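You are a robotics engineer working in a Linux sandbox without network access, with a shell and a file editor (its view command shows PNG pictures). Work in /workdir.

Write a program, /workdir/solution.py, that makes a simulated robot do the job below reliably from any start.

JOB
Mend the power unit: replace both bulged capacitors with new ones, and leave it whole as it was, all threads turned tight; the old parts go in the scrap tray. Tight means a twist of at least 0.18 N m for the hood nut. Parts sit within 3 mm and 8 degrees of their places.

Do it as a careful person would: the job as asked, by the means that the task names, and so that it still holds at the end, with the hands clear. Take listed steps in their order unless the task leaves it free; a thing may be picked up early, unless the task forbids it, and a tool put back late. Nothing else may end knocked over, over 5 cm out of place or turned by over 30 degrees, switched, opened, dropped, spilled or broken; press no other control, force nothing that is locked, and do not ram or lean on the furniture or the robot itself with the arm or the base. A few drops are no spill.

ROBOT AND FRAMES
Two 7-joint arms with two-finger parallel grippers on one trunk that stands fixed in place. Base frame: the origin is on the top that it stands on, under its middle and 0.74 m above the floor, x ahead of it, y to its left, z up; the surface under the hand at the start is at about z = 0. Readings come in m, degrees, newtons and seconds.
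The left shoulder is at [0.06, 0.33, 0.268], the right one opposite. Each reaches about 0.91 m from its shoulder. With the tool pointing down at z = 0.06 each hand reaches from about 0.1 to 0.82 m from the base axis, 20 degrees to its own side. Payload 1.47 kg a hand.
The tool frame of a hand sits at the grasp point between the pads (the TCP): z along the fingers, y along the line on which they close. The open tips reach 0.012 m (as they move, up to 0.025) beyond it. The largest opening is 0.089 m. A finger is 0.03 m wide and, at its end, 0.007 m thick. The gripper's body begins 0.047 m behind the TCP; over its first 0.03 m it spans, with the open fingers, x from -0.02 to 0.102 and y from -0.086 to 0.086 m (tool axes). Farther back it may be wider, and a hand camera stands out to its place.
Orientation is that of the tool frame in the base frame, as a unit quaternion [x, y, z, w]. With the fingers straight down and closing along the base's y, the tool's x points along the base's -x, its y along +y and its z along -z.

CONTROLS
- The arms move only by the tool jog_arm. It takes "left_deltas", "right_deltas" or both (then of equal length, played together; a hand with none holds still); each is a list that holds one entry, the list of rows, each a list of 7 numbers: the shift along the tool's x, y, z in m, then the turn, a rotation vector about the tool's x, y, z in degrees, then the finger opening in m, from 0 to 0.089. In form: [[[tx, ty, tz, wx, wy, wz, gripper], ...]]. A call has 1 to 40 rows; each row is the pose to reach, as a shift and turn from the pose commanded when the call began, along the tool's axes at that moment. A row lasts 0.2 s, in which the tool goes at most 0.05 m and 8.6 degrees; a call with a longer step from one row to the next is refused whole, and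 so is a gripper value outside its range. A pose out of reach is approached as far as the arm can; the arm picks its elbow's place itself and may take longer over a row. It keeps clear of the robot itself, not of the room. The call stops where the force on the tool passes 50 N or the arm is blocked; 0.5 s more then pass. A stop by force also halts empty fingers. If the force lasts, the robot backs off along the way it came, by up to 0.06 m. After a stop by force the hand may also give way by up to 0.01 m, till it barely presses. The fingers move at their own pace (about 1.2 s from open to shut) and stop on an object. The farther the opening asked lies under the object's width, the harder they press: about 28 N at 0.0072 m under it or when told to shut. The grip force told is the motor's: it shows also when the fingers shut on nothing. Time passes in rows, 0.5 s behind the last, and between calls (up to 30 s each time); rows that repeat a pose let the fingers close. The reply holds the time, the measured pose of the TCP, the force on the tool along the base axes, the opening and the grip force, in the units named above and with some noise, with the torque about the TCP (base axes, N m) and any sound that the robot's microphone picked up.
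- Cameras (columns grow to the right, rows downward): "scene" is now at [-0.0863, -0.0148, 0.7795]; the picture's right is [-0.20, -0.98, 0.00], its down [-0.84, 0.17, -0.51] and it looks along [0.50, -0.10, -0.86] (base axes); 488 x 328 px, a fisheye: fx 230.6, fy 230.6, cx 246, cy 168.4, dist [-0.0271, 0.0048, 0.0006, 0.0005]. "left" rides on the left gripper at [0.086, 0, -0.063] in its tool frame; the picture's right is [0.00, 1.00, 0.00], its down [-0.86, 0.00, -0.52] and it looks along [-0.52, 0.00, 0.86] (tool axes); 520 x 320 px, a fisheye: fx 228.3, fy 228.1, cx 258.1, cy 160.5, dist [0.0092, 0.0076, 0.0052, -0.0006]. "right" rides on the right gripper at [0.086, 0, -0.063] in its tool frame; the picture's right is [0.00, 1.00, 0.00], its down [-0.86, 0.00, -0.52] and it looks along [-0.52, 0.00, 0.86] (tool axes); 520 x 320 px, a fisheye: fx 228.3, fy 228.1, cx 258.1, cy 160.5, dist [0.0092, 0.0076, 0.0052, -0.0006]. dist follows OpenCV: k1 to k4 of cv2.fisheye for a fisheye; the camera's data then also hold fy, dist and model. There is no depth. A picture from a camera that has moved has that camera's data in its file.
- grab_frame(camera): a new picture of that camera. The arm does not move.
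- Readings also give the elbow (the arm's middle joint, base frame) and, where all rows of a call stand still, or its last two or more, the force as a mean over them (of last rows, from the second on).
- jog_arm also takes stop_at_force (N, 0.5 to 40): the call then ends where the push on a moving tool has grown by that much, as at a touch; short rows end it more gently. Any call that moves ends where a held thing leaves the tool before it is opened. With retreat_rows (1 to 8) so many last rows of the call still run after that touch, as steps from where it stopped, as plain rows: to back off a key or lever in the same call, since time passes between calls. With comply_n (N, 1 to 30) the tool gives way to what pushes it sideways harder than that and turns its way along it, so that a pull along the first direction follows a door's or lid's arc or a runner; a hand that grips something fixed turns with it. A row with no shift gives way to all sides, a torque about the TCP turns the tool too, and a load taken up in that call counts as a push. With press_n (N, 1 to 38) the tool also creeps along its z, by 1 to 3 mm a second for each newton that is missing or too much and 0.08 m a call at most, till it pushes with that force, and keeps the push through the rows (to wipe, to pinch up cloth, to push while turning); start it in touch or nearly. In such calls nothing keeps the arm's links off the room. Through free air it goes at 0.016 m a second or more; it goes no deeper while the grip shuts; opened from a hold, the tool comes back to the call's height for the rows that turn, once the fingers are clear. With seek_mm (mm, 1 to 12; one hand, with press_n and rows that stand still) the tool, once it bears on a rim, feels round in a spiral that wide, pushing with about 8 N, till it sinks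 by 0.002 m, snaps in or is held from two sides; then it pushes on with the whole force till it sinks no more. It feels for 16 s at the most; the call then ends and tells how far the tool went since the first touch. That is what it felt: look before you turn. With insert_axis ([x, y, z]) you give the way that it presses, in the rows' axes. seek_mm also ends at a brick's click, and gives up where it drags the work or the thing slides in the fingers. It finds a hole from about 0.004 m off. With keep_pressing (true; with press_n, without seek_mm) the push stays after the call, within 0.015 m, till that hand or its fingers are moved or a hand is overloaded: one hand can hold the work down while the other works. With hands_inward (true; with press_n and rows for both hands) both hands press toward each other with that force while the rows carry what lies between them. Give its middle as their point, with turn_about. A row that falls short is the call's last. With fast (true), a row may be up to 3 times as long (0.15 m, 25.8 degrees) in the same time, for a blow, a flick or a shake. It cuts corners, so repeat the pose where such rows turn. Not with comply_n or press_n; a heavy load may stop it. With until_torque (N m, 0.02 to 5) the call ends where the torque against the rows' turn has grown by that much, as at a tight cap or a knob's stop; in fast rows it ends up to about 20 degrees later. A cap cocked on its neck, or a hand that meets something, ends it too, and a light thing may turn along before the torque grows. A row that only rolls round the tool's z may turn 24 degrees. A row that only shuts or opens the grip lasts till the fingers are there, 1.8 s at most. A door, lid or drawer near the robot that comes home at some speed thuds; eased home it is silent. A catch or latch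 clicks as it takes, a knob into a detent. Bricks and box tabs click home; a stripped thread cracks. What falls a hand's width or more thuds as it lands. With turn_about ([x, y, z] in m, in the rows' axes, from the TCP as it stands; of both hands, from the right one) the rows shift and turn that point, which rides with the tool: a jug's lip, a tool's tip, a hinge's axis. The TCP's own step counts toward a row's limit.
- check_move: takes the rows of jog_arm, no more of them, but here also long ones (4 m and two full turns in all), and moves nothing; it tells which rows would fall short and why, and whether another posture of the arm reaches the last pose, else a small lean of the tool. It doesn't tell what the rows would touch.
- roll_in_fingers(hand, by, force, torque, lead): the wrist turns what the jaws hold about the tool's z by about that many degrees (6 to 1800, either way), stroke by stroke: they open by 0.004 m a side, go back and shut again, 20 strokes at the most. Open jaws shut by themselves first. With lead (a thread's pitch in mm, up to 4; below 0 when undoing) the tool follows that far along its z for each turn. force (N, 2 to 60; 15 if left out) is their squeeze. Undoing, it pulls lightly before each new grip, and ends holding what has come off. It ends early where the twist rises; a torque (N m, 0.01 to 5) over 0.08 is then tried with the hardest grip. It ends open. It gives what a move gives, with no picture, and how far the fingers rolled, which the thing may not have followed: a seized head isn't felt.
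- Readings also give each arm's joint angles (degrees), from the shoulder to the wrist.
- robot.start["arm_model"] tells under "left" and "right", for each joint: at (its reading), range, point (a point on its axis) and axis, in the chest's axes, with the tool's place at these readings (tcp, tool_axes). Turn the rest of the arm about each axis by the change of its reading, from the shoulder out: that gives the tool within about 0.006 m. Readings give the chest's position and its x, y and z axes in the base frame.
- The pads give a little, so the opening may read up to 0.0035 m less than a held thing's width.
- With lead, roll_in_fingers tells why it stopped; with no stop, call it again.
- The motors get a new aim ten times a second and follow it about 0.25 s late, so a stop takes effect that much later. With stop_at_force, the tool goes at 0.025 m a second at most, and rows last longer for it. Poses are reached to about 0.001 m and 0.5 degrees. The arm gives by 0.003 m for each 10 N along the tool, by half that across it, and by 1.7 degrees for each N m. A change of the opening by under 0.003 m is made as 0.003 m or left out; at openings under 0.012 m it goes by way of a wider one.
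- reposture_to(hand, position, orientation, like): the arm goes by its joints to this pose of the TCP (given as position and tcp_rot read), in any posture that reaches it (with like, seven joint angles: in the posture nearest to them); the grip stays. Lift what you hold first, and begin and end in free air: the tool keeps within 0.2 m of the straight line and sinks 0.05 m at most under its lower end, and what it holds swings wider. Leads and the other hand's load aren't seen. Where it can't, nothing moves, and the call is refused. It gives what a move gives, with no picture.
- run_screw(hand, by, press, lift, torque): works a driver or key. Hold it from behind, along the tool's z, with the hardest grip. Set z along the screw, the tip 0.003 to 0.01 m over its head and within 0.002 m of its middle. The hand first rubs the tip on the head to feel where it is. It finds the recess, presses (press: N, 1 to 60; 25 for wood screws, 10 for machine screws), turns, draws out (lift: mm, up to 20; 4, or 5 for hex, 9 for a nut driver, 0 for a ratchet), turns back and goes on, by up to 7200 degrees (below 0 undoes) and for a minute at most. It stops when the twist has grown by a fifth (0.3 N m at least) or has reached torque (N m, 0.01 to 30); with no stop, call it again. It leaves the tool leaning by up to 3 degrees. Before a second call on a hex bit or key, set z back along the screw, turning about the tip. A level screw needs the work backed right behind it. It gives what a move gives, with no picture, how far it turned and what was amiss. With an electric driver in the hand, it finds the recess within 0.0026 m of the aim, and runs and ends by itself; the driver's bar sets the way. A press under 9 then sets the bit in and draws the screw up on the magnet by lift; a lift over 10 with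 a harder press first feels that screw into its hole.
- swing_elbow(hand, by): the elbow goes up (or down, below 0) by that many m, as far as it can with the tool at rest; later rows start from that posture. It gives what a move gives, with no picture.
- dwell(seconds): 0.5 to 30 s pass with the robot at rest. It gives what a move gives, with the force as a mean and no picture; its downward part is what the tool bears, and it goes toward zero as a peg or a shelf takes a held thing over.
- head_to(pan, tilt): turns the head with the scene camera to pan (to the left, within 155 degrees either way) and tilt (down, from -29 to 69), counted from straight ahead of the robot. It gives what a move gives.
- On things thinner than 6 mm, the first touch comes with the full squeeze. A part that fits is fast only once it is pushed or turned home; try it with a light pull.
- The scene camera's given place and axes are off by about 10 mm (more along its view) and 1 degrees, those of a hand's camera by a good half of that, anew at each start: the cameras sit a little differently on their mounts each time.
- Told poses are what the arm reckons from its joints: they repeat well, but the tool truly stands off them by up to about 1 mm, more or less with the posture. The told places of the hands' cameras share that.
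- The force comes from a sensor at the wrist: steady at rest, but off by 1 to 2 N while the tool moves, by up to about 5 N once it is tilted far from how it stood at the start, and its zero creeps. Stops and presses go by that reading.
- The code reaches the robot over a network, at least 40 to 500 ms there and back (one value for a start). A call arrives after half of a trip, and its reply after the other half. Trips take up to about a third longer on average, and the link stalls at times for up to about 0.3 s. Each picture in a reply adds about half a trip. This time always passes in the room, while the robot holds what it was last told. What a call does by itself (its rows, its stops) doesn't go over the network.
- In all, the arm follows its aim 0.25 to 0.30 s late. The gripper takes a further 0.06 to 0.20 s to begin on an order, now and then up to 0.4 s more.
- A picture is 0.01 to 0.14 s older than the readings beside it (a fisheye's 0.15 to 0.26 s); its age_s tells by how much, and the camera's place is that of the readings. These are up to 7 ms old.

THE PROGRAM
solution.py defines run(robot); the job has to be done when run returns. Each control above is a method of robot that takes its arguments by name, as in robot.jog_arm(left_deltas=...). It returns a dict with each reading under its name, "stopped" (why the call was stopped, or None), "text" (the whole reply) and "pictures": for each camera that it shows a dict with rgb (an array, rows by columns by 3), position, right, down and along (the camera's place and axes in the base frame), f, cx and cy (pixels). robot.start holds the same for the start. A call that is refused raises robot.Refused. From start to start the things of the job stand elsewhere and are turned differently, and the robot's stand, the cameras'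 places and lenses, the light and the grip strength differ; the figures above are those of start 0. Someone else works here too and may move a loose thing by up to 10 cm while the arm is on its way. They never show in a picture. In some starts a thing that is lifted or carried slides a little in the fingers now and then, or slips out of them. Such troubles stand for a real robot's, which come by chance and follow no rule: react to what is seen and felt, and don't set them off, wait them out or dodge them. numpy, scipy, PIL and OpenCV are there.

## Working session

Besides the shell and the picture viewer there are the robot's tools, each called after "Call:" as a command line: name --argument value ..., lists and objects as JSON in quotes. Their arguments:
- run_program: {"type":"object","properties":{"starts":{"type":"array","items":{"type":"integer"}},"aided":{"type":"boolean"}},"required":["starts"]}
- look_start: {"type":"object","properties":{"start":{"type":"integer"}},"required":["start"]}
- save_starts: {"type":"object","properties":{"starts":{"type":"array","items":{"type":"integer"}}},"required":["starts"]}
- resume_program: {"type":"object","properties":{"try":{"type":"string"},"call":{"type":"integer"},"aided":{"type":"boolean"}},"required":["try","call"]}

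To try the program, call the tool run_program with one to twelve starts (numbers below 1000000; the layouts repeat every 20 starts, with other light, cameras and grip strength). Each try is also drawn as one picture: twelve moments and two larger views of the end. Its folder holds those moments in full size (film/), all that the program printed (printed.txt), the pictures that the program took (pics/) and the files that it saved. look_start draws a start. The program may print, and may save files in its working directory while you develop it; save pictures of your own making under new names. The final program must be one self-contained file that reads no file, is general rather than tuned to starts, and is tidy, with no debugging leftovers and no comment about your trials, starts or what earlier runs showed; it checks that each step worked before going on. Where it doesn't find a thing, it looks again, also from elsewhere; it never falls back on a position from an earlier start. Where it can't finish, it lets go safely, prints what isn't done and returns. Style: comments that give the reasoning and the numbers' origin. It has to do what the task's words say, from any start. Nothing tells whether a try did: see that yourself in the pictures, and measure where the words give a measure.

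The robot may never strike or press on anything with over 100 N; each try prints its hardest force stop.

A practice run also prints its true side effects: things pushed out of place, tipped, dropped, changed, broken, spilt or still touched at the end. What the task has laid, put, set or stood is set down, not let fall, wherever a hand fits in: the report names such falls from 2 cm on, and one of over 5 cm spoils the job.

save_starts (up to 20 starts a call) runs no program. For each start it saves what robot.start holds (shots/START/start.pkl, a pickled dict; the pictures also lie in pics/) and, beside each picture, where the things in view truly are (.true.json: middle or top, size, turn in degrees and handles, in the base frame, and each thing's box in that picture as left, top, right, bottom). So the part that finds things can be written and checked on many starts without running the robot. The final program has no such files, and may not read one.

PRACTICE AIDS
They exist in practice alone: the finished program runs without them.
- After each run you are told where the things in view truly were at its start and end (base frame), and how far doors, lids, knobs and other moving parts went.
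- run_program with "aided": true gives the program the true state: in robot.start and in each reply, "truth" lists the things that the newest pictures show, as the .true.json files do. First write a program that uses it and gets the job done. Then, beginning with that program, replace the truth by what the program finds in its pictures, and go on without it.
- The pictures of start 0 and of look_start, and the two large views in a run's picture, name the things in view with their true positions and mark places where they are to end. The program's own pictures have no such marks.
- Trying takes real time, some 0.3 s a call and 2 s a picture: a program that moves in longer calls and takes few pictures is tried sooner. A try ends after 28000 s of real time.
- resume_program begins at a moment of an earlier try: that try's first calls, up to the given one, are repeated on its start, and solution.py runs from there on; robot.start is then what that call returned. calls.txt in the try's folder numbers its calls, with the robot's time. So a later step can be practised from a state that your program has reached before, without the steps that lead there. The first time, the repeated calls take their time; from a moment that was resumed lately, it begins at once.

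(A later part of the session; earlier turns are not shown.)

```bash
cd /workdir; cat src/s3_arm.py src/s4_hand.py
```

```text
# ---------------------------------------------------------------------------- moving

class Trouble(Exception):
    """A step did not work; it may be worth another try."""


class Dropped(Trouble):
    """What the fingers held is no longer between them."""


class Moved(Trouble):
    """The unit is not where it was."""


# Where the tool is: at yaw 0 the camera is on the robot's side; a positive lean tips the
# camera's side up.  The yaw is never wrapped, for the wrist cannot turn all the way round.
Stance = namedtuple('Stance', 'p yaw lean', defaults=(0.0,))
WRIST_RANGE = 150.0              # of the last joint's 175: nearer its end the elbow swings away


def tool_pose(stance):
    return Pose(stance.p, turn('z', stance.yaw) @ turn('y', stance.lean) @ np.diag([-1.0, 1.0, -1.0]))


def raised(stance, by):
    return stance._replace(p=stance.p + [0, 0, by])


def between(a, b, share):
    return Stance(*(u + share * (v - u) for u, v in zip(a, b)))


class Arm:
    """One arm, moved along straight lines between stances."""

    def __init__(self, robot, side):
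        self.robot, self.side = robot, side
        self.shoulder = np.array([0.06, 0.33 if side == 'left' else -0.33, 0.268])
        self.read(robot.start)
        # Yaws are counted so that the wrist is in the middle with the camera away from the shoulder.
        self.aim = self.measured(self.joints[6] + heading(self.pose.p - self.shoulder) + 180)
        self.opening = min(self.width, 0.089)
        self.holding = None      # width of the thing in the fingers

    def read(self, reply):
        def reading(name):
            return np.array(reply[f'{self.side}_{name}'], float)

        self.pose = Pose(reading('position'), Rotation.from_quat(reading('tcp_rot')).as_matrix())
        self.force, self.torque = reading('contact_force'), reading('wrist_torque')
        self.width, self.joints = float(reading('gripper_width')), reading('joint angles')
        self.text = reply['text']

    def measured(self, near_yaw):
        R = self.pose.R
        yaw = near_yaw + wrap(heading(R[:, 1]) - 90 - near_yaw)
        return Stance(self.pose.p, yaw, np.degrees(np.arctan2(R[2, 0], -R[2, 2])))

    def middle_yaw(self, point):
        """The yaw at which the left wrist would be in the middle of its range above point."""
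        swing = wrap(heading(point - self.shoulder) - heading(self.aim.p - self.shoulder))
        return self.aim.yaw - self.joints[6] + swing

    def easy_yaw(self, point, yaw, period=360):
        """The like of yaw that is nearest the middle of the wrist's range; None if too far."""
        middle = self.middle_yaw(point)
        offset = wrap(yaw - middle, period)
        return middle + offset if abs(offset) <= WRIST_RANGE else None

    def deltas(self, rows):
        """jog_arm's argument for (stance, opening) rows."""
        start, table = tool_pose(self.aim), []
        for stance, opening in rows:
            step = start.inverse() @ tool_pose(stance)
            spin = Rotation.from_matrix(step.R).as_rotvec(degrees=True)
            if stance.lean == self.aim.lean == 0:                       # a plain roll may pass 180
                spin = [0, 0, self.aim.yaw - stance.yaw]
            table.append([float(value) for value in (*step.p, *spin, opening)])
        return {f'{self.side}_deltas': [table]}

    def line(self, start, goal, opening, stride=0.045, twist=23.9):
        """Rows from start to goal, each within jog_arm's limits."""
        length, yaw, lean = np.linalg.norm(goal.p - start.p), goal.yaw - start.yaw, goal.lean - start.lean
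        if start.lean or goal.lean or length > 0.005:
            twist = min(twist, 8.4)
        count = int(np.ceil(max(length / stride, np.hypot(yaw, lean) / twist, 1) - 1e-9))
        return [(between(start, goal, k / count), opening) for k in range(1, count)] + [(goal, opening)]

    def play(self, rows, **options):
        """Runs the rows; returns whether they were stopped on the way."""
        while rows:
            # A turn with a lean is written as one rotation vector, so it has to stay under 180.
            count = next((k for k, (stance, _) in enumerate(rows[:40]) if k and (stance.lean or self.aim.lean)
                          and abs(stance.yaw - self.aim.yaw) + abs(stance.lean - self.aim.lean) > 170), 40)
            batch, rows = rows[:count], rows[count:]
            reply = self.robot.jog_arm(**self.deltas(batch), **options)
            self.read(reply)
            if reply['stopped']:
                path = [(self.aim, self.opening)] + batch
                passed = [(between(a, b, share), opening) for (a, _), (b, opening) in zip(path, path[1:])
                          for share in np.linspace(0, 1, 21)]
                self.aim, self.opening = min(passed, key=lambda row: np.hypot(*self.error(row[0]) * [1000, 1]))
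            else:
                self.aim, self.opening = batch[-1]
            if self.holding and self.opening == 0 and self.width < self.holding - 0.006:
                self.holding = None
                raise Dropped('the part slipped out of the fingers')
            if reply['stopped']:
                return True
        return False

    def error(self, stance):
        """How far the tool is from the stance: (m, degrees)."""
        spin = Rotation.from_matrix(self.pose.R.T @ tool_pose(stance).R).magnitude()
        return np.array([np.linalg.norm(self.pose.p - stance.p), np.degrees(spin)])

    def go(self, *stances, opening=None, exact=False):
        """Through free air by way of the stances.  exact: correct even half a millimetre."""
        opening = self.opening if opening is None else opening
        goal, rows = stances[-1], []
        for start, end in zip((self.aim,) + stances, stances):
            rows += self.line(start, end, opening)
        if self.play(rows + rows[-1:]):                                 # the last row twice, to come to rest
            raise Trouble('the hand was stopped on its way')
        distance, angle = self.error(goal)
        if distance > 0.0015 or angle > 0.8:
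            self.aim = self.measured(goal.yaw)
            if distance > 0.012 or angle > 5:
                raise Trouble('the hand fell short of its goal')
        elif exact and distance > 0.0005:
            # The joints' play adds to a short move, so only part of the error is made up.
            self.aim = goal._replace(p=goal.p + 0.6 * (self.pose.p - goal.p))
        else:
            return
        self.play(self.line(self.aim, goal, opening) + [(goal, opening)])

    def feel(self, goal, force, stride=0.005):
        """Slowly to the goal; returns whether a push of that force ended the move first."""
        return self.play(self.line(self.aim, goal, self.opening, stride), stop_at_force=force)

    def press(self, force, seconds):
        """Pushes along the tool with a steady force."""
        self.play([(self.aim, self.opening)] * round(seconds / 0.2), press_n=force)
        self.aim = self.aim._replace(p=at_height(self.aim.p, self.pose.p[2]))

    def fingers(self, opening):
        self.holding = None
        self.play([(self.aim, opening)])

    def straighten(self):
        """Puts the elbow back on top, the tool ending where it is; it may stray by some cm."""
        swing = heading(self.aim.p - self.shoulder)
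        self.read(self.robot.reposture_to(
            hand=self.side, position=self.aim.p.tolist(), orientation=Rotation.from_matrix(tool_pose(self.aim).R).as_quat().tolist(),
            like=[-float(swing), 0, 0, 135, 0, 55, float(wrap(self.aim.yaw - swing - 180))]))

    def reaches(self, *stances):
        """Whether the arm can go by way of the stances without falling short."""
        rows = [(between(start, end, share), self.opening)
                for start, end in zip((self.aim,) + stances, stances) for share in (0.25, 0.5, 0.75, 1)]
        return 'every row is in reach' in self.robot.check_move(**self.deltas(rows))['text']


# ---------------------------------------------------------------------------- room for the hand

# Something in the way, as an upright block: its level pose (with the height of its top) and size.
Block = namedtuple('Block', 'top half_x half_y')


def gripper_points(opening):
    """Points on the fingers, their links and the gripper's body, in the tool frame."""
    points = []
    for up in (0, 0.005, 0.010, 0.015, 0.025, 0.035, 0.045, 0.06):     # above the fingertips
        points += [[x, side * (opening / 2 + y), REACH_OF_TIPS - up] for side in (-1, 1)
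                   for x in np.linspace(-0.015, 0.015, 7) for y in np.linspace(0, finger_thickness(up), 4)]
    wide = 0.0415 + opening / 2                                         # 0.086 when fully open
    points += [[x, y, -0.047] for x in np.linspace(-0.02, 0.102, 14) for y in np.linspace(-wide, wide, 14)]
    # Further back: the camera on one side, the motor's round housing on the other.
    points += [[x, y, z] for x in (0.11, -0.04) for y in np.linspace(-0.04, 0.04, 9) for z in (-0.077, -0.11, -0.15)]
    return np.array(points)


def clearance(points, blocks):
    """The least distance of the points from the blocks; below zero if one is inside."""
    least = np.inf
    for block in blocks:
        local = block.top.local(points)
        beside = np.maximum(np.abs(local[:, 0]) - block.half_x, np.abs(local[:, 1]) - block.half_y)
        least = min(least, np.maximum(beside, local[:, 2]).min())
    return least


def cap_block(cap):
    """A capacitor with its pins, standing or lying."""
    flat = np.hypot(*cap.R[:2, 2])
    middle = cap([0, 0, -PIN_H / 2])
    top = cap.p[2] + abs(cap.R[2, 2]) * CAP_H / 2 + flat * CAP_R
    return Block(level(middle, top, heading(cap.R[:, 2])), max(CAP_R, flat * (CAP_H + PIN_H) / 2), CAP_R)


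def tray_blocks(tray):
    return [Block(tray @ Pose([side * 0.046, 0, 0]), 0.002, 0.065) for side in (-1, 1)] + \
           [Block(tray @ Pose([0, side * 0.063, 0]), 0.048, 0.002) for side in (-1, 1)]


def unit_blocks(unit, sockets):
    """The open unit: base, heat sink with transformer, studs and the capacitors in it."""
    return [Block(unit @ Pose([0, 0, BOARD_Z]), 0.069, 0.122), Block(unit @ Pose([0.044, 0, 0.06]), 0.015, 0.08)] + \
           [Block(unit @ Pose([0, y, STUD_Z]), 0.008, 0.008) for y in STUDS] + \
           [Block(unit @ Pose([0, y, BOARD_Z + CAP_H]), CAP_R, CAP_R) for y in sockets]


def stance_for(held, point, yaw):
    """The stance at that yaw which sets a held part upright with its origin at point."""
    up = held.R[:, 2]
    lean = np.degrees(np.arctan2(up[0], -up[2]))
    stance = Stance(np.zeros(3), yaw, lean if abs(lean) > 0.5 else 0.0)
    return stance._replace(p=point - tool_pose(stance)(held.p))


def yaw_in_hand(held):
    """By how much the upright part's yaw exceeds the tool's."""
    return (tool_pose(stance_for(held, np.zeros(3), 0.0)) @ held).yaw


def side_grasps(cap, yaw, lean, shifts):
    """(stance, opening) pairs that take a lying capacitor across its body, the roomiest first.

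    The lowest corner of the fingertips stays 1.5 mm above what the capacitor lies on."""
    tool = tool_pose(Stance(np.zeros(3), yaw, lean)).R
    floor = cap.p[2] - CAP_R * np.hypot(*cap.R[:2, 2]) - abs(cap.R[2, 2]) * CAP_H / 2
    lowest = floor + 0.0015 - REACH_OF_TIPS * tool[2, 2] + 0.015 * abs(tool[2, 0])
    for opening, aside in ((0.037, 0), (0.034, 0.0025), (0.034, -0.0025), (0.029, 0)):
        for shift in shifts:
            middle = cap([0, 0, shift]) + aside * tool[:, 1]
            depth = max((middle[2] - lowest) / tool[2, 2], 0.013)
            yield Stance(middle - depth * tool[:, 2], yaw, lean), opening


def roomiest(grasps, blocks):
    """The first grasp with 3 mm of room, else the one with the most: (room, stance, opening)."""
    rated = [(min(clearance(tool_pose(stance)(gripper_points(opening)), blocks), 0.003), stance, opening)
             for stance, opening in grasps]
    return max(rated, key=lambda grasp: grasp[0], default=(-np.inf, None, None))
```

```bash
cd /workdir; sed -n 1,400p src/s5_job.py
```

```text
# ---------------------------------------------------------------------------- the job

# A part that is looked for.  height: of its top over what it lies on; step: between the yaws
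# that a search tries; seat: height of its top on the unit; above: of the grasp point over its
# top; width: between the shut fingers; opening: of the fingers as they come down round it.
Part = namedtuple('Part', 'name shape height step seat above width opening', defaults=[None] * 4)
HOOD_PART = Part('hood', HOOD, HOOD_H, 3, HOOD_Z, 0.028, 0.016, 0.040)
BAR_PART = Part('clamp bar', BAR, BAR_H, 2, BAR_Z, 0.0187, 0.016, 0.032)
NUT_PART = Part('nut', NUT, NUT_H, 180, HOOD_Z + NUT_H, 0.0145, 2 * NUT_R, 0.040)
TRAY_PART = Part('tray', TRAY, TRAY_Z - MAT_Z, 5)
HOLDER_PART = Part('holder', HOLDER, HOLDER_Z - MAT_Z, 5)

TRAVEL_Z = 0.135                 # keeps the fingertips 13 mm over the handle, the highest thing
STROKE = 270.0                   # of the wrist, when it turns a nut
CAP_ABOVE = 0.022                # grasp point over a standing capacitor's middle
LYING_TURNS = [lying(towards, roll) for towards in range(0, 180, 10) for roll in (0, 25, -25, 55, -55, 90, -90, 180)]
STANDING_TURNS = [turn('z', yaw) for yaw in range(0, 360, 15)]
# Where to try next if a part does not go in where it was aimed: rings round the aim, in m.
NUDGES = [np.array([r * np.cos(a), r * np.sin(a), 0]) for r, count in ((0, 2), (0.0012, 6), (0.0024, 8))
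          for a in np.arange(count) * 2 * np.pi / count]


def camera_pose(picture):
    u, _, vt = np.linalg.svd(np.column_stack([picture['right'], picture['down'], picture['along']]))
    return Pose(picture['position'], u @ vt)


def best_of(matches):
    return max(matches, key=lambda match: match.evidence)


class Job:
    def __init__(self, robot):
        self.robot, self.arm = robot, Arm(robot, 'left')
        self.told_mount = self.arm.pose.inverse() @ camera_pose(robot.start['pictures']['left'])
        self.mount = self.told_mount
        self.unit = None         # level pose at table height; y runs along the row of sockets
        self.hood_on = True
        self.hood_seat = Pose([0, 0, HOOD_Z])                           # in the unit's frame
        self.filled = set(SOCKETS)
        self.tray = self.holder = None
        self.parked = {}         # last known pose of each part that is off, by its stud or name

    # ------------------------------------------------------------------------ looking

    def look(self):
        picture = self.robot.grab_frame(camera='left')['pictures']['left']
        return View(picture, camera_pose(picture) @ self.told_mount.inverse(), self.mount, self.arm.width)

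    def travel(self, goal, opening=None, over=TRAVEL_Z, exact=False):
        """Up, across at a safe height, and down to the goal."""
        here, route = self.arm.aim, []
        if here.p[2] < over - 0.002:
            route.append(here._replace(p=at_height(here.p, over)))
        across = [at_height(end.p, max(over, end.p[2])) for end in (here, goal)]
        if self.unit is not None and apart(*across) > 0.12:
            # The leaflet stands 0.14 m behind the unit's middle: stay in front of it.
            for end, stance in zip(across, (here, goal)):
                if self.unit.local(end)[0] > 0.07:
                    route.append(stance._replace(p=self.unit([0.05, *self.unit.local(end)[1:]])))
        route.append(goal._replace(p=across[1]))
        if goal.p[2] < over:
            route.append(goal)
        self.arm.go(*route, opening=opening, exact=exact)

    def look_at(self, point, yaw=None, z=TRAVEL_Z, size=0.0):
        """A picture with the point nearly under the camera, clear of the fingers and their shade.

        The picture ends just behind the camera, so a thing of some size is put further forward."""
        yaw = self.side_yaw(point) if yaw is None else yaw
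        height = z + 0.063 - point[2]
        ahead = turn('z', yaw) @ [0.086 - max(0.22 * height, size - 0.2 * height), 0, 0]
        self.travel(Stance(self.within_reach(at_height(point, z) + ahead), yaw))
        return self.look()

    def side_yaw(self, point):
        """Camera towards the robot's right, as for all work in the unit, or as near that as it goes."""
        middle = self.arm.middle_yaw(point)
        return np.clip(90 + (self.unit.yaw if self.unit else 0), middle - 120, middle + 120)

    def within_reach(self, point):
        """The nearest place where the left hand can point straight down, short of the leaflet."""
        if self.unit is not None and self.unit.local(point)[0] > 0.08 and abs(self.unit.local(point)[1]) < 0.33:
            point = self.unit([0.08, *self.unit.local(point)[1:]])
        out = (point - self.arm.shoulder) * [1, 1, 0]
        return point + out * (np.clip(np.linalg.norm(out), 0.23, 0.68) / np.linalg.norm(out) - 1)

    def places_round(self, near):
        """Where to look for a thing that is not just where it was expected, the nearest first."""
        grid = [self.unit([x, y, near[2]]) for x in (-0.02, -0.16) for y in np.arange(-0.45, 0.46, 0.15)]
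        places = [near + self.unit.R @ [0, y, 0] for y in (0, -0.1, 0.1)] + sorted(grid, key=lambda p: apart(p, near))
        return [place for place in places if apart(self.within_reach(place), place) < 0.1]

    def floors(self, point):
        """Heights that a thing near the point can rest on."""
        local = self.unit.local(point)
        on_unit = abs(local[0]) < 0.069 + 0.1 and abs(local[1]) < 0.122 + 0.1
        off_mat = local[0] < -0.19 + 0.1 or abs(local[1]) > 0.36 - 0.1
        return [MAT_Z] + [0.0] * int(off_mat) + [HOOD_Z if self.hood_on else BOARD_Z] * int(on_unit)

    def locate(self, part, expected, wanted=lambda pose: True):
        """Finds a part where it is expected, else round there; returns its pose and a close view."""
        def confirm(guess):
            view = self.look_at(guess.p, z=max(TRAVEL_Z, guess.p[2] + 0.09), size=part.shape.size)
            match = best_of(refine(view, part.shape, Pose(guess.p + [0, 0, rise], guess.R)) for rise in (0, -MAT_Z, MAT_Z))
            self.note('locate', part.name, match.quality, match.pose.p * 1000, match.pose.yaw)
            if match.quality > 0.7 and wanted(match.pose):
                return level(match.pose.p, match.pose.p[2], expected.yaw + wrap(match.pose.yaw - expected.yaw, 180)), view

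        found = confirm(expected)
        turns = [turn('z', yaw) for yaw in range(0, 180, part.step)]
        for place in [] if found else self.places_round(expected.p):
            view = self.look_at(place, z=0.18, size=0.08)
            guesses = [fit([view], part.shape, match.pose, rise=0.004) for floor in self.floors(place)
                       for match in scan(view, part.shape, at_height(place, floor + part.height), 0.15, turns)[:3]]
            guesses = [match for match in guesses if match.quality > 0.5 and wanted(match.pose)]
            for match in sorted(guesses, key=lambda match: apart(match.pose.p, expected.p) - match.quality)[:2]:
                found = found or confirm(match.pose)
            if found:
                break
        if not found:
            raise Trouble(f'the {part.name} is not to be found')
        return found

    # ------------------------------------------------------------------------ the unit

    def find_unit(self):
        """Finds the hood, and from it both the unit and the true seat of the camera."""
        turns = [turn('z', yaw) for yaw in range(-90, 90, 3)]
        view = View(self.robot.start['pictures']['left'], self.arm.pose, self.mount, self.arm.width)
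        for y in (0.1, 0.3, -0.1, None):
            # Uncalibrated, the camera's height is off by enough to matter to the vents' spacing.
            match = best_of(fit([view], HOOD, scan(view, HOOD, np.array([0.37, view.eye.p[1] / 2 + 0.05, HOOD_Z + rise]), 0.2, turns)[0].pose,
                                rise=0.02, tilt=3) for rise in (-0.012, -0.006, 0, 0.006, 0.012))
            if match.quality > 0.7:
                break
            if y is None:
                raise Trouble('the unit is not to be found')
            self.travel(Stance(np.array([0.36, y, 0.26]), self.arm.easy_yaw([0.36, y, 0], 60)))
            view = self.look()
        hood = level(match.pose.p, HOOD_Z, wrap(match.pose.yaw, 180))
        views = []
        for x, y, yaw in ((0.04, 0, 90), (-0.04, 0, 90), (-0.03, -0.05, 180), (-0.03, 0.05, 180), (0, 0, 255)):
            self.travel(Stance(hood([x, y, 0.095]), hood.yaw + yaw))
            views.append(self.look())
        self.mount, hood, misfit = calibrate(views, self.mount, hood)
        if misfit > 0.7:
            self.mount = self.told_mount
            raise Trouble('the views of the hood do not agree')
        self.unit = level(hood.p, 0, hood.yaw)

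    def unit_face(self):
        """What shows of the unit just now, and where that is in the unit's frame."""
        return (HOOD, self.hood_seat) if self.hood_on else (BASE, Pose([0, 0, BASE_Z]))

    def sight_unit(self):
        """Measures the unit anew, wherever within 0.12 m it now stands."""
        shape, seat = self.unit_face()
        for _ in range(3):
            face = self.unit @ seat
            view = self.look_at(face.p, 90 + self.unit.yaw, face.p[2] + 0.13, shape.size)
            match = refine(view, shape, face, rise=0)
            self.note('sight', match.quality, (match.pose.p - face.p) * 1000, match.pose.yaw - face.yaw)
            if match.quality < 0.6:
                turns = [face.R @ turn('z', yaw) for yaw in range(-45, 46, 3)]
                match = best_of(fit([view], shape, guess.pose) for guess in search(view, shape, face.p, 0.12, turns))
            if match.quality > 0.45:
                self.unit = match.pose @ seat.inverse()
                if match.quality > 0.6 and apart(match.pose.p, face.p) < 0.015:
                    return
        raise Trouble('the unit is not where it was')

    def check_unit(self, view):
        """Makes sure from a close view that the unit has not been moved."""
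        shape, seat = self.unit_face()
        face = self.unit @ seat
        match = fit([view], shape, face, spin=2)
        self.note('unit', match.quality, (match.pose.p - face.p) * 1000, match.pose.yaw - face.yaw)
        if match.quality < 0.3 or apart(match.pose.p, face.p) > 0.002:
            raise Moved('the unit has moved')

    def straighten_arm(self):
        """Straight moves let the elbow wander; it is set right high over the unit."""
        if abs(self.arm.joints[2]) > 30 and self.unit is not None:
            self.travel(Stance(self.unit([-0.02, -0.05, 0.22]), 90 + self.unit.yaw))
            self.arm.straighten()

    def blocks(self):
        blocks = unit_blocks(self.unit, self.filled) + (tray_blocks(self.tray) if self.tray else [])
        return blocks + ([Block(self.holder, 0.018, 0.053)] if self.holder else [])

    def note(self, *words):
        pass

    def attempt(self, step, *arguments, tries=4):
        """Runs a step, which must be able to start from whatever an earlier try left behind."""
        for left in reversed(range(tries)):
            try:
                self.straighten_arm()
                return step(*arguments)
            except Trouble as trouble:
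                print(f'{step.__name__.replace("_", " ")}: {trouble}')
                self.let_go()
                if not left:
                    raise
                if self.unit is not None:
                    self.sight_unit()

    # ------------------------------------------------------------------------ taking and laying down

    def grip(self, stance, width):
        """Down from above with open fingers, and shut; the width tells whether the part is there."""
        arm = self.arm
        if arm.feel(stance, 7) and arm.pose.p[2] > stance.p[2] + 0.004:
            raise Trouble('the fingers met something on the way down')
        arm.fingers(0)
        if not -0.004 < arm.width - width < 0.003:
            raise Trouble(f'the fingers closed on {arm.width:.3f} m instead of {width:.3f} m')
        arm.holding = width

    def in_hand(self, pose):
        """A part's pose in the tool's frame; the closing fingers have centred it."""
        held = self.arm.pose.inverse() @ pose
        held.p[1] = 0
        return held

    def recheck(self, shape, held, view):
        """Where the held part is now, going by a picture of it."""
        guess = view.tool @ held
        guess = search(view, shape, guess.p, 0.008, [guess.R @ turn('z', yaw) for yaw in (0, -2, 2, -4, 4)])[0].pose
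        match = fit([view], shape, guess)
        loose = fit([view], shape, guess, rise=0.004, tilt=4)
        now = view.tool.inverse() @ match.pose
        self.note('held', match.quality, loose.quality, now.p * 1000, yaw_in_hand(now), 'was', held.p * 1000, yaw_in_hand(held), 'loose',
                  (view.tool.inverse() @ loose.pose).p * 1000, (view.tool.inverse() @ loose.pose).R[:2, 2] * 57.3)
        if match.quality < 0.4:
            raise Trouble('the part does not sit in the fingers as it should')
        return now

    def pick(self, part, pose, view):
        """Takes hold of a located part by its middle; returns its pose in the hand."""
        if part is NUT_PART:
            yaw = self.side_yaw(pose.p)
        else:
            yaw = self.arm.easy_yaw(pose.p, pose.yaw + 90, 180)
        self.travel(Stance(pose.p + [0, 0, part.above + 0.04], yaw), part.opening)
        close = self.look()
        # Someone may have moved it since the last picture.
        if fit([close], part.shape, pose).quality < 0.4:
            raise Trouble(f'the {part.name} is no longer where it was seen')
        match = fit([view, close], part.shape, pose, rise=0.008)
        self.note('pick', part.name, match.quality, match.pose.p * 1000, match.pose.yaw)
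        pose = match.pose
        if part is not NUT_PART:
            yaw += wrap(pose.yaw + 90 - yaw, 180)
        stance = Stance(pose.p + [0, 0, part.above], yaw)
        self.arm.go(raised(stance, 0.025), exact=True)
        self.grip(stance, part.width)
        return self.in_hand(pose)

    def lower(self, stance, depth=0.004):
        """Lowers the held part from 12 mm over the stance till it rests; returns how much too high."""
        touched = self.arm.feel(raised(stance, -depth), 3.5, stride=0.002)
        return self.arm.pose.p[2] - stance.p[2] if touched else None

    def release(self, opening, rise=0.05):
        self.arm.fingers(opening)
        self.arm.go(raised(self.arm.aim, rise))

    def let_go(self):
        """After trouble: sets down what is still held, straight below, and lifts the hand clear."""
        arm = self.arm
        try:
            if arm.holding:
                arm.feel(arm.aim._replace(p=at_height(arm.aim.p, REACH_OF_TIPS)), 4)
        except Dropped:
            pass
        if arm.opening == 0:
            arm.fingers(min(arm.width + 0.010, 0.089))
        if arm.aim.p[2] < TRAVEL_Z:
            arm.go(arm.aim._replace(p=at_height(arm.aim.p, TRAVEL_Z)))
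        if arm.aim.lean:
            arm.go(arm.aim._replace(lean=0.0))

    def free_spot(self, wish, half_x, half_y):
        """The bare place nearest to wish (a level pose on the mat) with room for a rectangle."""
        steps = sorted(((x, y) for x in np.arange(-0.09, 0.061, 0.015) for y in np.arange(-0.09, 0.091, 0.015)),
                       key=lambda step: np.hypot(*step))
        for yaw in (90, 180):
            view = self.look_at(wish.p, self.unit.yaw + yaw, 0.22)
            for x, y in steps:
                spot = Pose(wish.p + self.unit.R @ [x, y, 0], wish.R)
                if apart(self.within_reach(spot.p), spot.p) < 0.001 and plain(view, spot, half_x, half_y) \
                        and clearance(spot(rectangle(half_x, half_y, 0)), self.blocks()) > 0:
                    return spot
        raise Trouble('there is no room to lay a part down')

    def lay_down(self, key, part, held, spot):
        """Lifts the held part off the unit and sets it down on the spot."""
        arm = self.arm
        over = max(TRAVEL_Z, STUD_Z + 0.014 + part.height + part.above)
        if arm.feel(raised(arm.aim, STUD_Z + 0.004 + part.height + part.above - arm.aim.p[2]), 12):
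            raise Trouble(f'the {part.name} does not come off')
        yaw = arm.aim.yaw if part is NUT_PART else arm.easy_yaw(spot.p, spot.yaw - yaw_in_hand(held))
        if part is NUT_PART:
            yaw = self.side_yaw(spot.p)
        stance = stance_for(held, spot.p + [0, 0, part.height], yaw)
        self.travel(raised(stance, 0.012), over=over)
        high = self.lower(stance, MAT_Z + 0.004)
        self.note('laid', part.name, high)
        self.parked[key] = arm.pose @ held
        self.release(part.opening)

    def off_unit(self, pose):
        local = self.unit.local(pose.p)
        return abs(local[0]) > 0.075 or abs(local[1]) > 0.128

    def take_off(self, part, place, half_x, half_y):
        """Moves the hood or the bar from the unit to a bare place, turned across the unit's row."""
        spot = self.free_spot(self.unit @ level(place, MAT_Z, 90), half_x, half_y)
        pose, view = self.locate(part, self.parked.get(part.name, self.unit @ Pose([0, 0, part.seat])))
        if self.off_unit(pose):
            self.parked[part.name] = pose
        else:
            held = self.pick(part, pose, view)
            self.hood_on = False
            self.lay_down(part.name, part, held, spot)

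    def mate(self, shape, held, seat, yaw, entry, home):
        """Brings a held part down on pins or studs, trying round the aim if it does not enter.

        seat: where its origin ends, in the unit's frame; entry: how far above that it first
        meets them; home(stance) makes the last of the way and tells whether it got there."""
        arm = self.arm
        for nudge in NUDGES:
            def stance():
                turned = yaw if shape is NUT else arm.aim.yaw + wrap((self.unit @ seat).yaw - yaw_in_hand(held) - arm.aim.yaw,
                                                                     360 if shape is HELD_CAP else 180)
                return stance_for(held, self.unit(seat.p + nudge), turned)
            arm.go(raised(stance(), entry + 0.004))
            view = self.look()
            held = self.recheck(shape, held, view)
            if shape is not HOOD:
                self.check_unit(view)
            arm.go(raised(stance(), entry + 0.002), exact=True)
            if home(stance()):
                return held
            arm.go(raised(arm.aim, 0.006))
        raise Trouble('the part does not go in')

    def drop_over_studs(self, stance):
        """The way home for a part with holes: it must get all the way down before it touches."""
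        arm = self.arm
        if not arm.feel(raised(stance, 0.008), 4, stride=0.003):
            self.lower(stance)
        self.note('studs', (arm.pose.p - stance.p) * 1000, arm.force)
        return arm.pose.p[2] - stance.p[2] < 0.002

    def put_back(self, part):
        """Sets the bar or the hood on the studs, the same way round as it was."""
        self.sight_unit()
        pose, view = self.locate(part, self.parked[part.name])
        self.parked[part.name] = pose
        held = self.pick(part, pose, view)
        seat = Pose([0, 0, part.seat])
        yaw = self.arm.easy_yaw(self.unit.p, self.unit.yaw - yaw_in_hand(held))
        clear = STUD_Z + part.height - part.seat
        over = STUD_Z + 0.014 + part.height + part.above
        self.travel(raised(stance_for(held, self.unit(seat.p), yaw), clear + 0.014), over=max(over, TRAVEL_Z))
        self.mate(part.shape, held, seat, yaw, clear, self.drop_over_studs)
        self.release(part.opening, 0.04)
        self.hood_on = part is HOOD_PART
        pose, view = self.locate(part, self.unit @ seat)
        self.note('back', part.name, self.unit.local(pose.p) * 1000, wrap(pose.yaw - self.unit.yaw, 180))
        if np.linalg.norm(self.unit.local(pose.p) - seat.p) > 0.003:
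            self.hood_on = False
            raise Trouble(f'the {part.name} is not in its place')
        if part is HOOD_PART:
            self.hood_seat = self.unit.inverse() @ level(pose.p, HOOD_Z, self.unit.yaw + wrap(pose.yaw - self.unit.yaw, 180))

    # ------------------------------------------------------------------------ nuts

    def stroke_ends(self, point):
        middle = self.arm.middle_yaw(point)
        return middle - STROKE / 2, middle + STROKE / 2

    def undo_nut(self, stud, place):
        arm = self.arm
        spot = self.free_spot(self.unit @ level(place, MAT_Z, 0), 0.022, 0.022)
        top = self.unit([0, stud, NUT_PART.seat])
        low, high = self.stroke_ends(top)
        grasp = top + [0, 0, NUT_PART.above]
        self.travel(Stance(at_height(grasp, TRAVEL_Z), self.side_yaw(top)), NUT_PART.opening)
        self.check_unit(self.look())
        arm.go(Stance(grasp + [0, 0, 0.02], arm.aim.yaw), exact=True)
        if arm.feel(Stance(grasp, arm.aim.yaw), 7):
            raise Trouble('the fingers met something on the way down')
        low, high = self.stroke_ends(top)
        rise, base = (high - low) / 360 * PITCH, arm.aim.p
        for stroke in range(14):
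```

```bash
cd /workdir; sed -n 400,800p src/s5_job.py
```

```text
        for stroke in range(14):
            # The thread is 6 mm long; after that the nut turns without rising.
            start = Stance(base + [0, 0, min(stroke * rise, 0.0055)], low)
            end = Stance(start.p + [0, 0, rise], high)
            arm.holding = None
            stopped = arm.play([(arm.aim, 0.034)] + arm.line(arm.aim, start, 0.034) + [(start, 0)] + arm.line(start, end, 0))
            if stopped or abs(arm.width - 2 * NUT_R) > 0.004:
                raise Trouble('the nut is not in the fingers')
            arm.holding = 2 * NUT_R
            if (stroke + 1) * rise > 0.0058 and not arm.feel(raised(end, 0.006), 5, stride=0.0015):
                break
        else:
            raise Trouble('the nut does not come free')
        self.lay_down(stud, NUT_PART, Pose([0, 0, NUT_PART.above], np.diag([-1.0, 1.0, -1.0])), spot)

    def drop_on_thread(self, stance):
        arm = self.arm
        self.arm.feel(raised(stance, -0.002), 3.5, stride=0.002)
        self.note('nut', (arm.pose.p - stance.p) * 1000, arm.force)
        return arm.pose.p[2] - stance.p[2] < 0.004

    def refit_nut(self, stud):
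        arm = self.arm
        self.sight_unit()
        pose, view = self.locate(NUT_PART, self.parked[stud],
                                 lambda pose: all(apart(pose.p, self.unit([0, y, 0])) > 0.004 for y in STUDS))
        self.parked[stud] = pose
        held = self.pick(NUT_PART, pose, view)
        # A loose nut sinks 9 mm down the stud and rests on the start of the thread.
        seat = Pose([0, stud, NUT_PART.seat + 0.006])
        yaw = self.side_yaw(self.unit(seat.p))
        self.travel(raised(stance_for(held, self.unit(seat.p), yaw), 0.02))
        self.mate(NUT, held, seat, yaw, 0.009, self.drop_on_thread)

    def tighten(self, stud):
        arm = self.arm
        top = self.unit([0, stud, NUT_PART.seat])
        low, high = self.stroke_ends(top)
        rise = (high - low) / 360 * PITCH
        for stroke in range(14):
            start = Stance(top + [0, 0, NUT_PART.above + max(0.006 - stroke * rise, 0.001)], high)
            end = Stance(start.p - [0, 0, rise + 0.0005], low)
            arm.holding = None
            arm.play([(arm.aim, 0.034)] + arm.line(arm.aim, start, 0.034) + [(start, 0)])
            stopped = arm.play(arm.line(start, end, 0), until_torque=0.1)
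            self.note('stroke', stroke, arm.aim.yaw - high, arm.force, arm.torque)
            if stopped:
                break
        for _ in range(3):
            if arm.aim.yaw - 40 < low:
                start = arm.aim._replace(yaw=high)
                arm.play([(arm.aim, 0.034)] + arm.line(arm.aim, start, 0.034) + [(start, 0)])
            if abs(arm.torque[2]) > 0.28:
                break
            arm.play(arm.line(arm.aim, arm.aim._replace(yaw=arm.aim.yaw - 40), 0, twist=2), until_torque=0.3 - abs(arm.torque[2]))
            self.note('tight', arm.aim.yaw - high, arm.force, arm.torque)
        self.release(NUT_PART.opening)

    # ------------------------------------------------------------------------ old capacitors

    def socket(self, y):
        """A seated capacitor's pose in the unit's frame; every stripe faces the same end."""
        return level([0, y], BOARD_Z + CAP_H / 2, -90)

    def find_bulged(self):
        self.sight_unit()
        views = [self.look_at(self.unit([0, y, 0.066]), self.unit.yaw + 180, 0.15) for y in (-0.044, 0.044)]
        stains = {y: stained(views, self.unit @ self.socket(y)) for y in SOCKETS}
        self.note('stains', stains)
        ranked = sorted(SOCKETS, key=lambda y: -sum(stains[y]))
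        if sum(stains[ranked[1]]) < 2 * sum(stains[ranked[2]]) + 0.05:
            raise Trouble('it is not clear which capacitors are bulged')
        return ranked[:2]

    def find_tray(self):
        self.tray, view = self.locate(TRAY_PART, self.tray or self.unit @ Pose([0, -0.26, TRAY_Z]))
        return view

    def scrap(self, held):
        """Sets the held capacitor down on a bare part of the tray's floor."""
        arm = self.arm
        self.travel(Stance(at_height(self.tray.p, 0.16), self.side_yaw(self.tray.p)), over=0.16)
        view = self.find_tray()
        for x, y in ((0, 0.025), (0, -0.025), (0.015, 0.03), (-0.015, -0.03), (-0.015, 0.03), (0.015, -0.03), (0, 0)):
            spot = level(self.tray([x, y, 0]), self.tray.p[2] - TRAY_Z + TRAY_FLOOR_Z, self.tray.yaw)
            if plain(view, spot, 0.014, 0.014):
                break
        stance = stance_for(held, spot.p + [0, 0, PIN_H + CAP_H / 2], self.side_yaw(spot.p))
        self.travel(raised(stance, 0.02))
        self.note('scrap', self.lower(stance))
        self.release(0.036)

    def remove_cap(self, y):
        arm = self.arm
        cap = self.unit @ self.socket(y)
        stance = Stance(cap.p + [0, 0, CAP_ABOVE], cap.yaw + 180)
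        self.travel(raised(stance, 0.04), 0.035)
        view = self.look()
        self.check_unit(view)
        match = fit([view], CAP, cap)
        self.note('old', match.quality, (match.pose.p - cap.p) * 1000, match.pose.yaw - cap.yaw)
        arm.go(raised(stance, 0.03), exact=True)
        self.grip(stance, 2 * CAP_R)
        self.note('gripped', (arm.pose.p - stance.p) * 1000, arm.force)
        held = self.in_hand(cap)
        if arm.feel(raised(stance, 0.02), 25, stride=0.003):
            raise Trouble('the capacitor does not come out')
        self.filled.discard(y)
        self.look()
        self.scrap(held)

    # ------------------------------------------------------------------------ new capacitors

    def cap_in(self, views, point, reach):
        """The capacitor that best explains the views near the point, with its top the right way."""
        states = [(floor + CAP_R, LYING_TURNS) for floor in self.floors(point) if floor]
        states.append((HOLDER_Z + CAP_H / 2, STANDING_TURNS))
        match = best_of(fit(views, CAP, search(view, CAP, at_height(point, z), reach, turns)[0].pose, rise=0.006, tilt=8)
                        for z, turns in states for view in views)
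        cap = match.pose
        if abs(cap.R[2, 2]) < 0.7:
            # One end may lie up on something.
            across = np.cross(cap.R[:, 2], [0, 0, 1])
            tipped = [Rotation.from_rotvec(across * angle, degrees=True).as_matrix() @ cap.R for angle in (-14, 14)]
            match = best_of([match] + [fit(views, CAP, search(view, CAP, at_height(cap.p, MAT_Z + CAP_R + 0.005), 0.008, [R])[0].pose,
                                           rise=0.006, tilt=8) for R in tipped for view in views])
            cap = match.pose
            if abs(cap.R[2, 2]) < np.sin(np.radians(10)):
                # A smaller slope cannot be told from above, and nothing here is thin enough to cause it.
                floor = min(self.floors(cap.p), key=lambda floor: abs(floor + CAP_R - cap.p[2]))
                flat = lying(heading(cap.R[:, 2]), -heading(cap.R[2]))
                self.note('free', match.quality, cap.p * 1000, cap.R[:, 2])
                cap = fit(views, CAP, Pose(at_height(cap.p, floor + CAP_R), flat)).pose
                match = match._replace(pose=cap)
            ends = [pins_show(views, cap, end) for end in (-1, 1)]
            self.note('pins', ends)
            if ends[1] > ends[0]:
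                match = fit(views, CAP, cap @ Pose(R=turn('x', 180)))._replace(quality=match.quality)
        return match

    def cap_guesses(self, view, place):
        """What might be loose capacitors in a view, the likeliest first."""
        rough = [lying(towards, roll) for towards in range(0, 180, 15) for roll in (0, 60, -60, 180)]
        guesses = [fit([view], CAP, match.pose, rise=0.003, tilt=5)
                   for z, turns in ((MAT_Z + CAP_R, rough), (HOLDER_Z + CAP_H / 2, STANDING_TURNS[::3]))
                   for match in [match for match in scan(view, CAP, at_height(place, z), 0.15, turns)
                                 if self.could_be_spare(view, match.pose)][:6]]
        found = []
        for match in sorted(guesses, key=lambda match: -match.evidence):
            if match.quality > 0.55 and all(apart(match.pose.p, other.pose.p) > 0.022 for other in found):
                found.append(match)
        return found

    def could_be_spare(self, view, cap):
        """Leaves out the unit's own parts, the tray's contents and the gripper's dark fingers."""
        sight = view.tool.local(cap.p) - self.mount.p
        in_tray = self.tray is not None and np.all(np.abs(self.tray.local(cap.p)[:2]) < [0.046, 0.063])
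        return self.off_unit(cap) and not in_tray and -sight[0] < 0.72 * sight[2] and self.unit.local(cap.p)[0] < 0.13

    def examine(self, point):
        """Two close views at right angles give a capacitor's whole pose."""
        yaw = self.side_yaw(point)
        views = [self.look_at(point, yaw + more, 0.125) for more in (90, 0)]
        match = self.cap_in(views, point, 0.02)
        self.note('cap', match.quality, match.pose.p * 1000, match.pose.R[:, 2], match.pose.yaw, stained(views, match.pose))
        return match, views

    def find_spare(self, near):
        """A spare that stands in the holder if there is one, else the clearest round near."""
        self.holder, view = self.locate(HOLDER_PART, self.holder or self.unit @ Pose([-0.08, -0.225, HOLDER_Z]))
        tried = []
        for place in self.places_round(near):
            if tried or apart(place, self.holder.p) > 0.02:
                view = self.look_at(place, z=0.16)
            tried.append(None)
            guesses = self.cap_guesses(view, place)
            self.note('guesses', [(round(g.quality, 2), round(g.evidence), np.round(g.pose.p * 1000)) for g in guesses])
            for guess in sorted(guesses, key=lambda guess: guess.pose.R[2, 2] < 0.7)[:3]:
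                if any(point is not None and apart(point, guess.pose.p) < 0.01 for point in tried):
                    continue
                tried.append(guess.pose.p)
                match, views = self.examine(guess.pose.p)
                if match.quality > 0.6 and sum(stained(views, match.pose)) < 0.15:
                    others = [other.pose for other in self.cap_guesses(views[1], match.pose.p)
                              if apart(other.pose.p, match.pose.p) > 0.02 and other.quality > 0.7]
                    return match.pose, views, [cap_block(other) for other in others]
        raise Trouble('no spare capacitor is to be found')

    def hole_under(self, cap):
        return any(apart(cap.p, self.holder([0, y, 0])) < 0.004 for y in HOLES) and cap.R[2, 2] > np.cos(np.radians(4))

    def take_standing(self, cap, views):
        """Grips a standing capacitor from above, with the camera on its stripe if the wrist can."""
        arm = self.arm
        for _ in range(3):
            middle = arm.middle_yaw(cap.p)
            yaw = middle + np.clip(wrap(cap.yaw + 180 - middle), -WRIST_RANGE, WRIST_RANGE)
            self.travel(Stance(cap.p + [0, 0, CAP_ABOVE + 0.04], yaw), 0.037)
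            views = views + [self.look()]
            guess = search(views[-1], CAP, cap.p, 0.005, [cap.R @ R for R in STANDING_TURNS])[0]
            match = best_of(fit(views, CAP, start, rise=0.003, tilt=2) for start in (cap, guess.pose))
            if fit(views[-1:], CAP, match.pose).quality < 0.5:
                raise Trouble('the capacitor is no longer where it was seen')
            turned, cap = wrap(match.pose.yaw - cap.yaw), match.pose
            if abs(turned) < 20:
                break
        if self.hole_under(cap):
            cap = fit(views, CAP, level(cap.p, HOLDER_Z + CAP_H / 2, cap.yaw)).pose
        stance = Stance(cap([0, 0, CAP_ABOVE]), middle + np.clip(wrap(cap.yaw + 180 - middle), -WRIST_RANGE, WRIST_RANGE))
        arm.go(raised(stance, 0.03), exact=True)
        self.grip(stance, 2 * CAP_R)
        return self.in_hand(cap)

    def take_lying(self, cap, stance, opening):
        arm = self.arm
        self.travel(Stance(at_height(cap.p, TRAVEL_Z), stance.yaw), opening)
        arm.go(raised(stance, 0.05))
        view = self.look()
        match = fit([view], CAP, cap, tilt=1)
        self.note('pregrasp', match.quality, (match.pose.p - cap.p) * 1000)
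        if match.quality < 0.45 or apart(match.pose.p, cap.p) > 0.003:
            raise Trouble('the capacitor is no longer where it was seen')
        arm.go(raised(stance, 0.03), exact=True)
        self.grip(stance, 2 * CAP_R)
        held = self.in_hand(cap)
        arm.go(raised(stance, 0.05))
        view = self.look()
        match = fit([view], HELD_CAP, view.tool @ held, rise=0.003, tilt=5)
        now = view.tool.inverse() @ match.pose
        self.note('lifted', match.quality, now.p * 1000, now.R[:, 2], 'was', held.p * 1000, held.R[:, 2])
        return held

    def stand_in_holder(self, held, blocks):
        """Stands the held capacitor in a hole of the holder."""
        arm = self.arm
        self.travel(Stance(at_height(arm.aim.p, TRAVEL_Z), arm.aim.yaw))
        upright = stance_for(held, np.zeros(3), 0).lean < 30
        holes = sorted((self.holder([0, y, CAP_H / 2]) for y in HOLES), key=lambda hole: -apart(hole, self.unit.p))
        # Leaning far, the hand has to point away from the robot's body and ahead of the trunk.
        yaws = [self.unit.yaw - 90 - yaw_in_hand(held)] if upright else [150, 135, 120, 105]
        for hole in holes:
            for yaw in yaws:
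                stance = stance_for(held, hole, arm.easy_yaw(hole, yaw) or self.side_yaw(hole))
                route = [Stance(at_height(stance.p, TRAVEL_Z), stance.yaw), raised(stance, 0.07), raised(stance, 0.014)]
                if clearance(tool_pose(stance)(gripper_points(0.036)), blocks) > 0.001 and arm.reaches(*route, stance):
                    arm.go(*route, exact=True)
                    high = self.lower(stance)
                    self.note('stood', yaw, high, arm.force)
                    self.release(0.036, 0.07)
                    arm.go(route[0])
                    return arm.pose
        raise Trouble('no hole of the holder is within reach')

    def lay_aside(self, held, spot):
        """Lays the held capacitor down where it can be taken with a leaning hand."""
        arm = self.arm
        towards = heading((tool_pose(Stance(np.zeros(3), 0.0)) @ held).R[:, 2])
        yaw = next(yaw for yaw in (arm.easy_yaw(spot.p, self.unit.yaw + top - towards) for top in (-90, -135, -45)) if yaw is not None)
        stance = Stance(np.zeros(3), yaw)
        stance = stance._replace(p=spot.p + [0, 0, CAP_R] - tool_pose(stance)(held.p))
        self.travel(raised(stance, 0.014))
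        self.note('aside', self.lower(stance, MAT_Z + 0.004))
        self.release(0.036)

    def drag_clear(self, cap, blocks):
        """Slides a hemmed-in capacitor to where the fingers fit, their tips riding on its back."""
        arm = self.arm
        yaw = arm.easy_yaw(cap.p, heading(cap.R[:, 2]), 180)
        outline = cap_block(cap)
        body = at_height(outline.top.p, cap.p[2]) + chop(rectangle(outline.half_x, outline.half_y, 0), 0.004)[:, 0] @ outline.top.R.T
        moves = []
        for length in (0.015, 0.03, 0.045, 0.06):
            for angle in range(0, 360, 30):
                shift = outline.top.R @ turn('z', angle) @ [length, 0, 0]
                way = min(clearance(body + shift * share, blocks) for share in (0.2, 0.4, 0.6, 0.8, 1))
                room = roomiest(side_grasps(Pose(cap.p + shift, cap.R), yaw, 0, [0]), blocks)[0]
                spare = clearance(body + shift, blocks)
                moves.append((min(way - clearance(body, blocks), 0) * 3 + room + min(spare, 0.018) / 5 - length / 100, shift))
        shift = max(moves, key=lambda move: move[0])[1]
        self.note('drag', shift * 1000)
        stance = Stance(cap.p + [0, 0, 0.011 + REACH_OF_TIPS], yaw)
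        self.travel(raised(stance, 0.012), 0.012, exact=True)
        if arm.feel(raised(stance, -0.004), 3, stride=0.002):
            arm.play(arm.line(arm.aim, arm.aim._replace(p=arm.aim.p + shift), 0.012, 0.003), press_n=5)
            arm.aim = arm.aim._replace(p=arm.pose.p)
        arm.go(raised(arm.aim, 0.04))
        return cap.p + shift

    def get_spare(self):
        """Ends with a new capacitor held from above, its stripe towards the camera."""
        arm, near = self.arm, None
        for _ in range(8):
            self.find_tray()
            cap, views, others = self.find_spare(self.unit([-0.08, -0.225, HOLDER_Z]) if near is None else near)
            blocks, near = self.blocks() + others, None
            if cap.R[2, 2] > 0.7:
                held = self.take_standing(cap, views)
                if self.hole_under(cap) and abs(wrap(yaw_in_hand(held) - 180)) < 10:
                    return held
                self.stand_in_holder(held, blocks)
                continue
            # Taken with the hand leaning 20 degrees towards its top, it stands with the hand at 70.
            towards, pitch = heading(cap.R[:, 2]), np.degrees(np.arcsin(cap.R[2, 2]))
            yaw = arm.easy_yaw(cap.p, towards + 180)
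            if yaw is not None:
                room, stance, opening = roomiest(side_grasps(cap, yaw, pitch - 20, (0.006, 0.011, 0.003)), blocks)
                if room > 0.002 and arm.reaches(Stance(at_height(cap.p, TRAVEL_Z), yaw), raised(stance, 0.05), stance):
                    self.stand_in_holder(self.take_lying(cap, stance, opening), blocks)
                    continue
            room, stance, opening = roomiest(side_grasps(cap, arm.easy_yaw(cap.p, towards, 180), 0.0, (0, 0.008, -0.008)), blocks)
            if room > 0.002:
                spot = self.free_spot(self.unit @ level([-0.135, -0.08], MAT_Z, 0), 0.035, 0.04)
                self.lay_aside(self.take_lying(cap, stance, opening), spot)
                near = spot.p + [0, 0, CAP_R]
            else:
                near = self.drag_clear(cap, blocks)
        raise Trouble('no spare capacitor could be stood up')

    def push_home(self, stance):
        arm = self.arm
        arm.feel(raised(stance, 0.004), 3, stride=0.0015)
        self.note('touch', (arm.pose.p - stance.p) * 1000, arm.force)
        arm.press(20, 1.6)
        self.note('pushed', (arm.pose.p - stance.p) * 1000, arm.force)
        return arm.pose.p[2] - stance.p[2] < 0.002

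    def install_cap(self, y):
        self.sight_unit()
        held = self.get_spare()
        seat = self.socket(y)
        self.recheck(HELD_CAP, held, self.look())
        yaw = self.arm.easy_yaw(self.unit.p, (self.unit @ seat).yaw - yaw_in_hand(held))
        self.travel(raised(stance_for(held, self.unit(seat.p), yaw), 0.06), over=0.155)
        self.mate(HELD_CAP, held, seat, yaw, PIN_H, self.push_home)
        self.release(0.035, 0.04)
        self.filled.add(y)
        view = self.look()
        match = fit([view], CAP, self.unit @ seat, rise=0.004)
        self.note('new', match.quality, (self.unit.local(match.pose.p) - seat.p) * 1000, match.pose.yaw - self.unit.yaw)

    # ------------------------------------------------------------------------ all of it

    def park_right_arm(self):
        """Out to its own side, turning with the shoulder so that the wrist stays as it is."""
        arm = Arm(self.robot, 'right')
        up = Stance(np.array([0.3, arm.aim.p[1], 0.36]), arm.aim.yaw)
        arm.go(arm.aim._replace(p=at_height(arm.aim.p, 0.36)), up, Stance(np.array([0.2, -0.6, 0.36]), arm.aim.yaw - 90))

    def steps(self):
        yield 'clear the right arm away', self.park_right_arm, ()
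        yield 'find the unit', self.find_unit, ()
        for stud, x in zip(STUDS, (-0.055, 0.045)):
            yield 'undo the nuts', self.undo_nut, (stud, (x, 0.296))
        yield 'take the hood off', self.take_off, (HOOD_PART, (-0.005, 0.205), 0.066, 0.117)
        yield 'take the clamp bar off', self.take_off, (BAR_PART, (-0.005, 0.336), 0.016, 0.11)
        yield 'tell the bulged capacitors', self.tell, ()
        for k in range(2):
            yield 'scrap the bulged capacitors', lambda k: self.remove_cap(self.bulged[k]), (k,)
        for k in range(2):
            yield 'fit the new capacitors', lambda k: self.install_cap(self.bulged[k]), (k,)
        yield 'put the clamp bar back', self.put_back, (BAR_PART,)
        yield 'put the hood back', self.put_back, (HOOD_PART,)
        for stud in STUDS:
            yield 'put the nuts on', self.refit_nut, (stud,)
            yield 'tighten the nuts', self.tighten, (stud,)

    def tell(self):
        self.bulged = self.find_bulged()
        self.find_tray()
```

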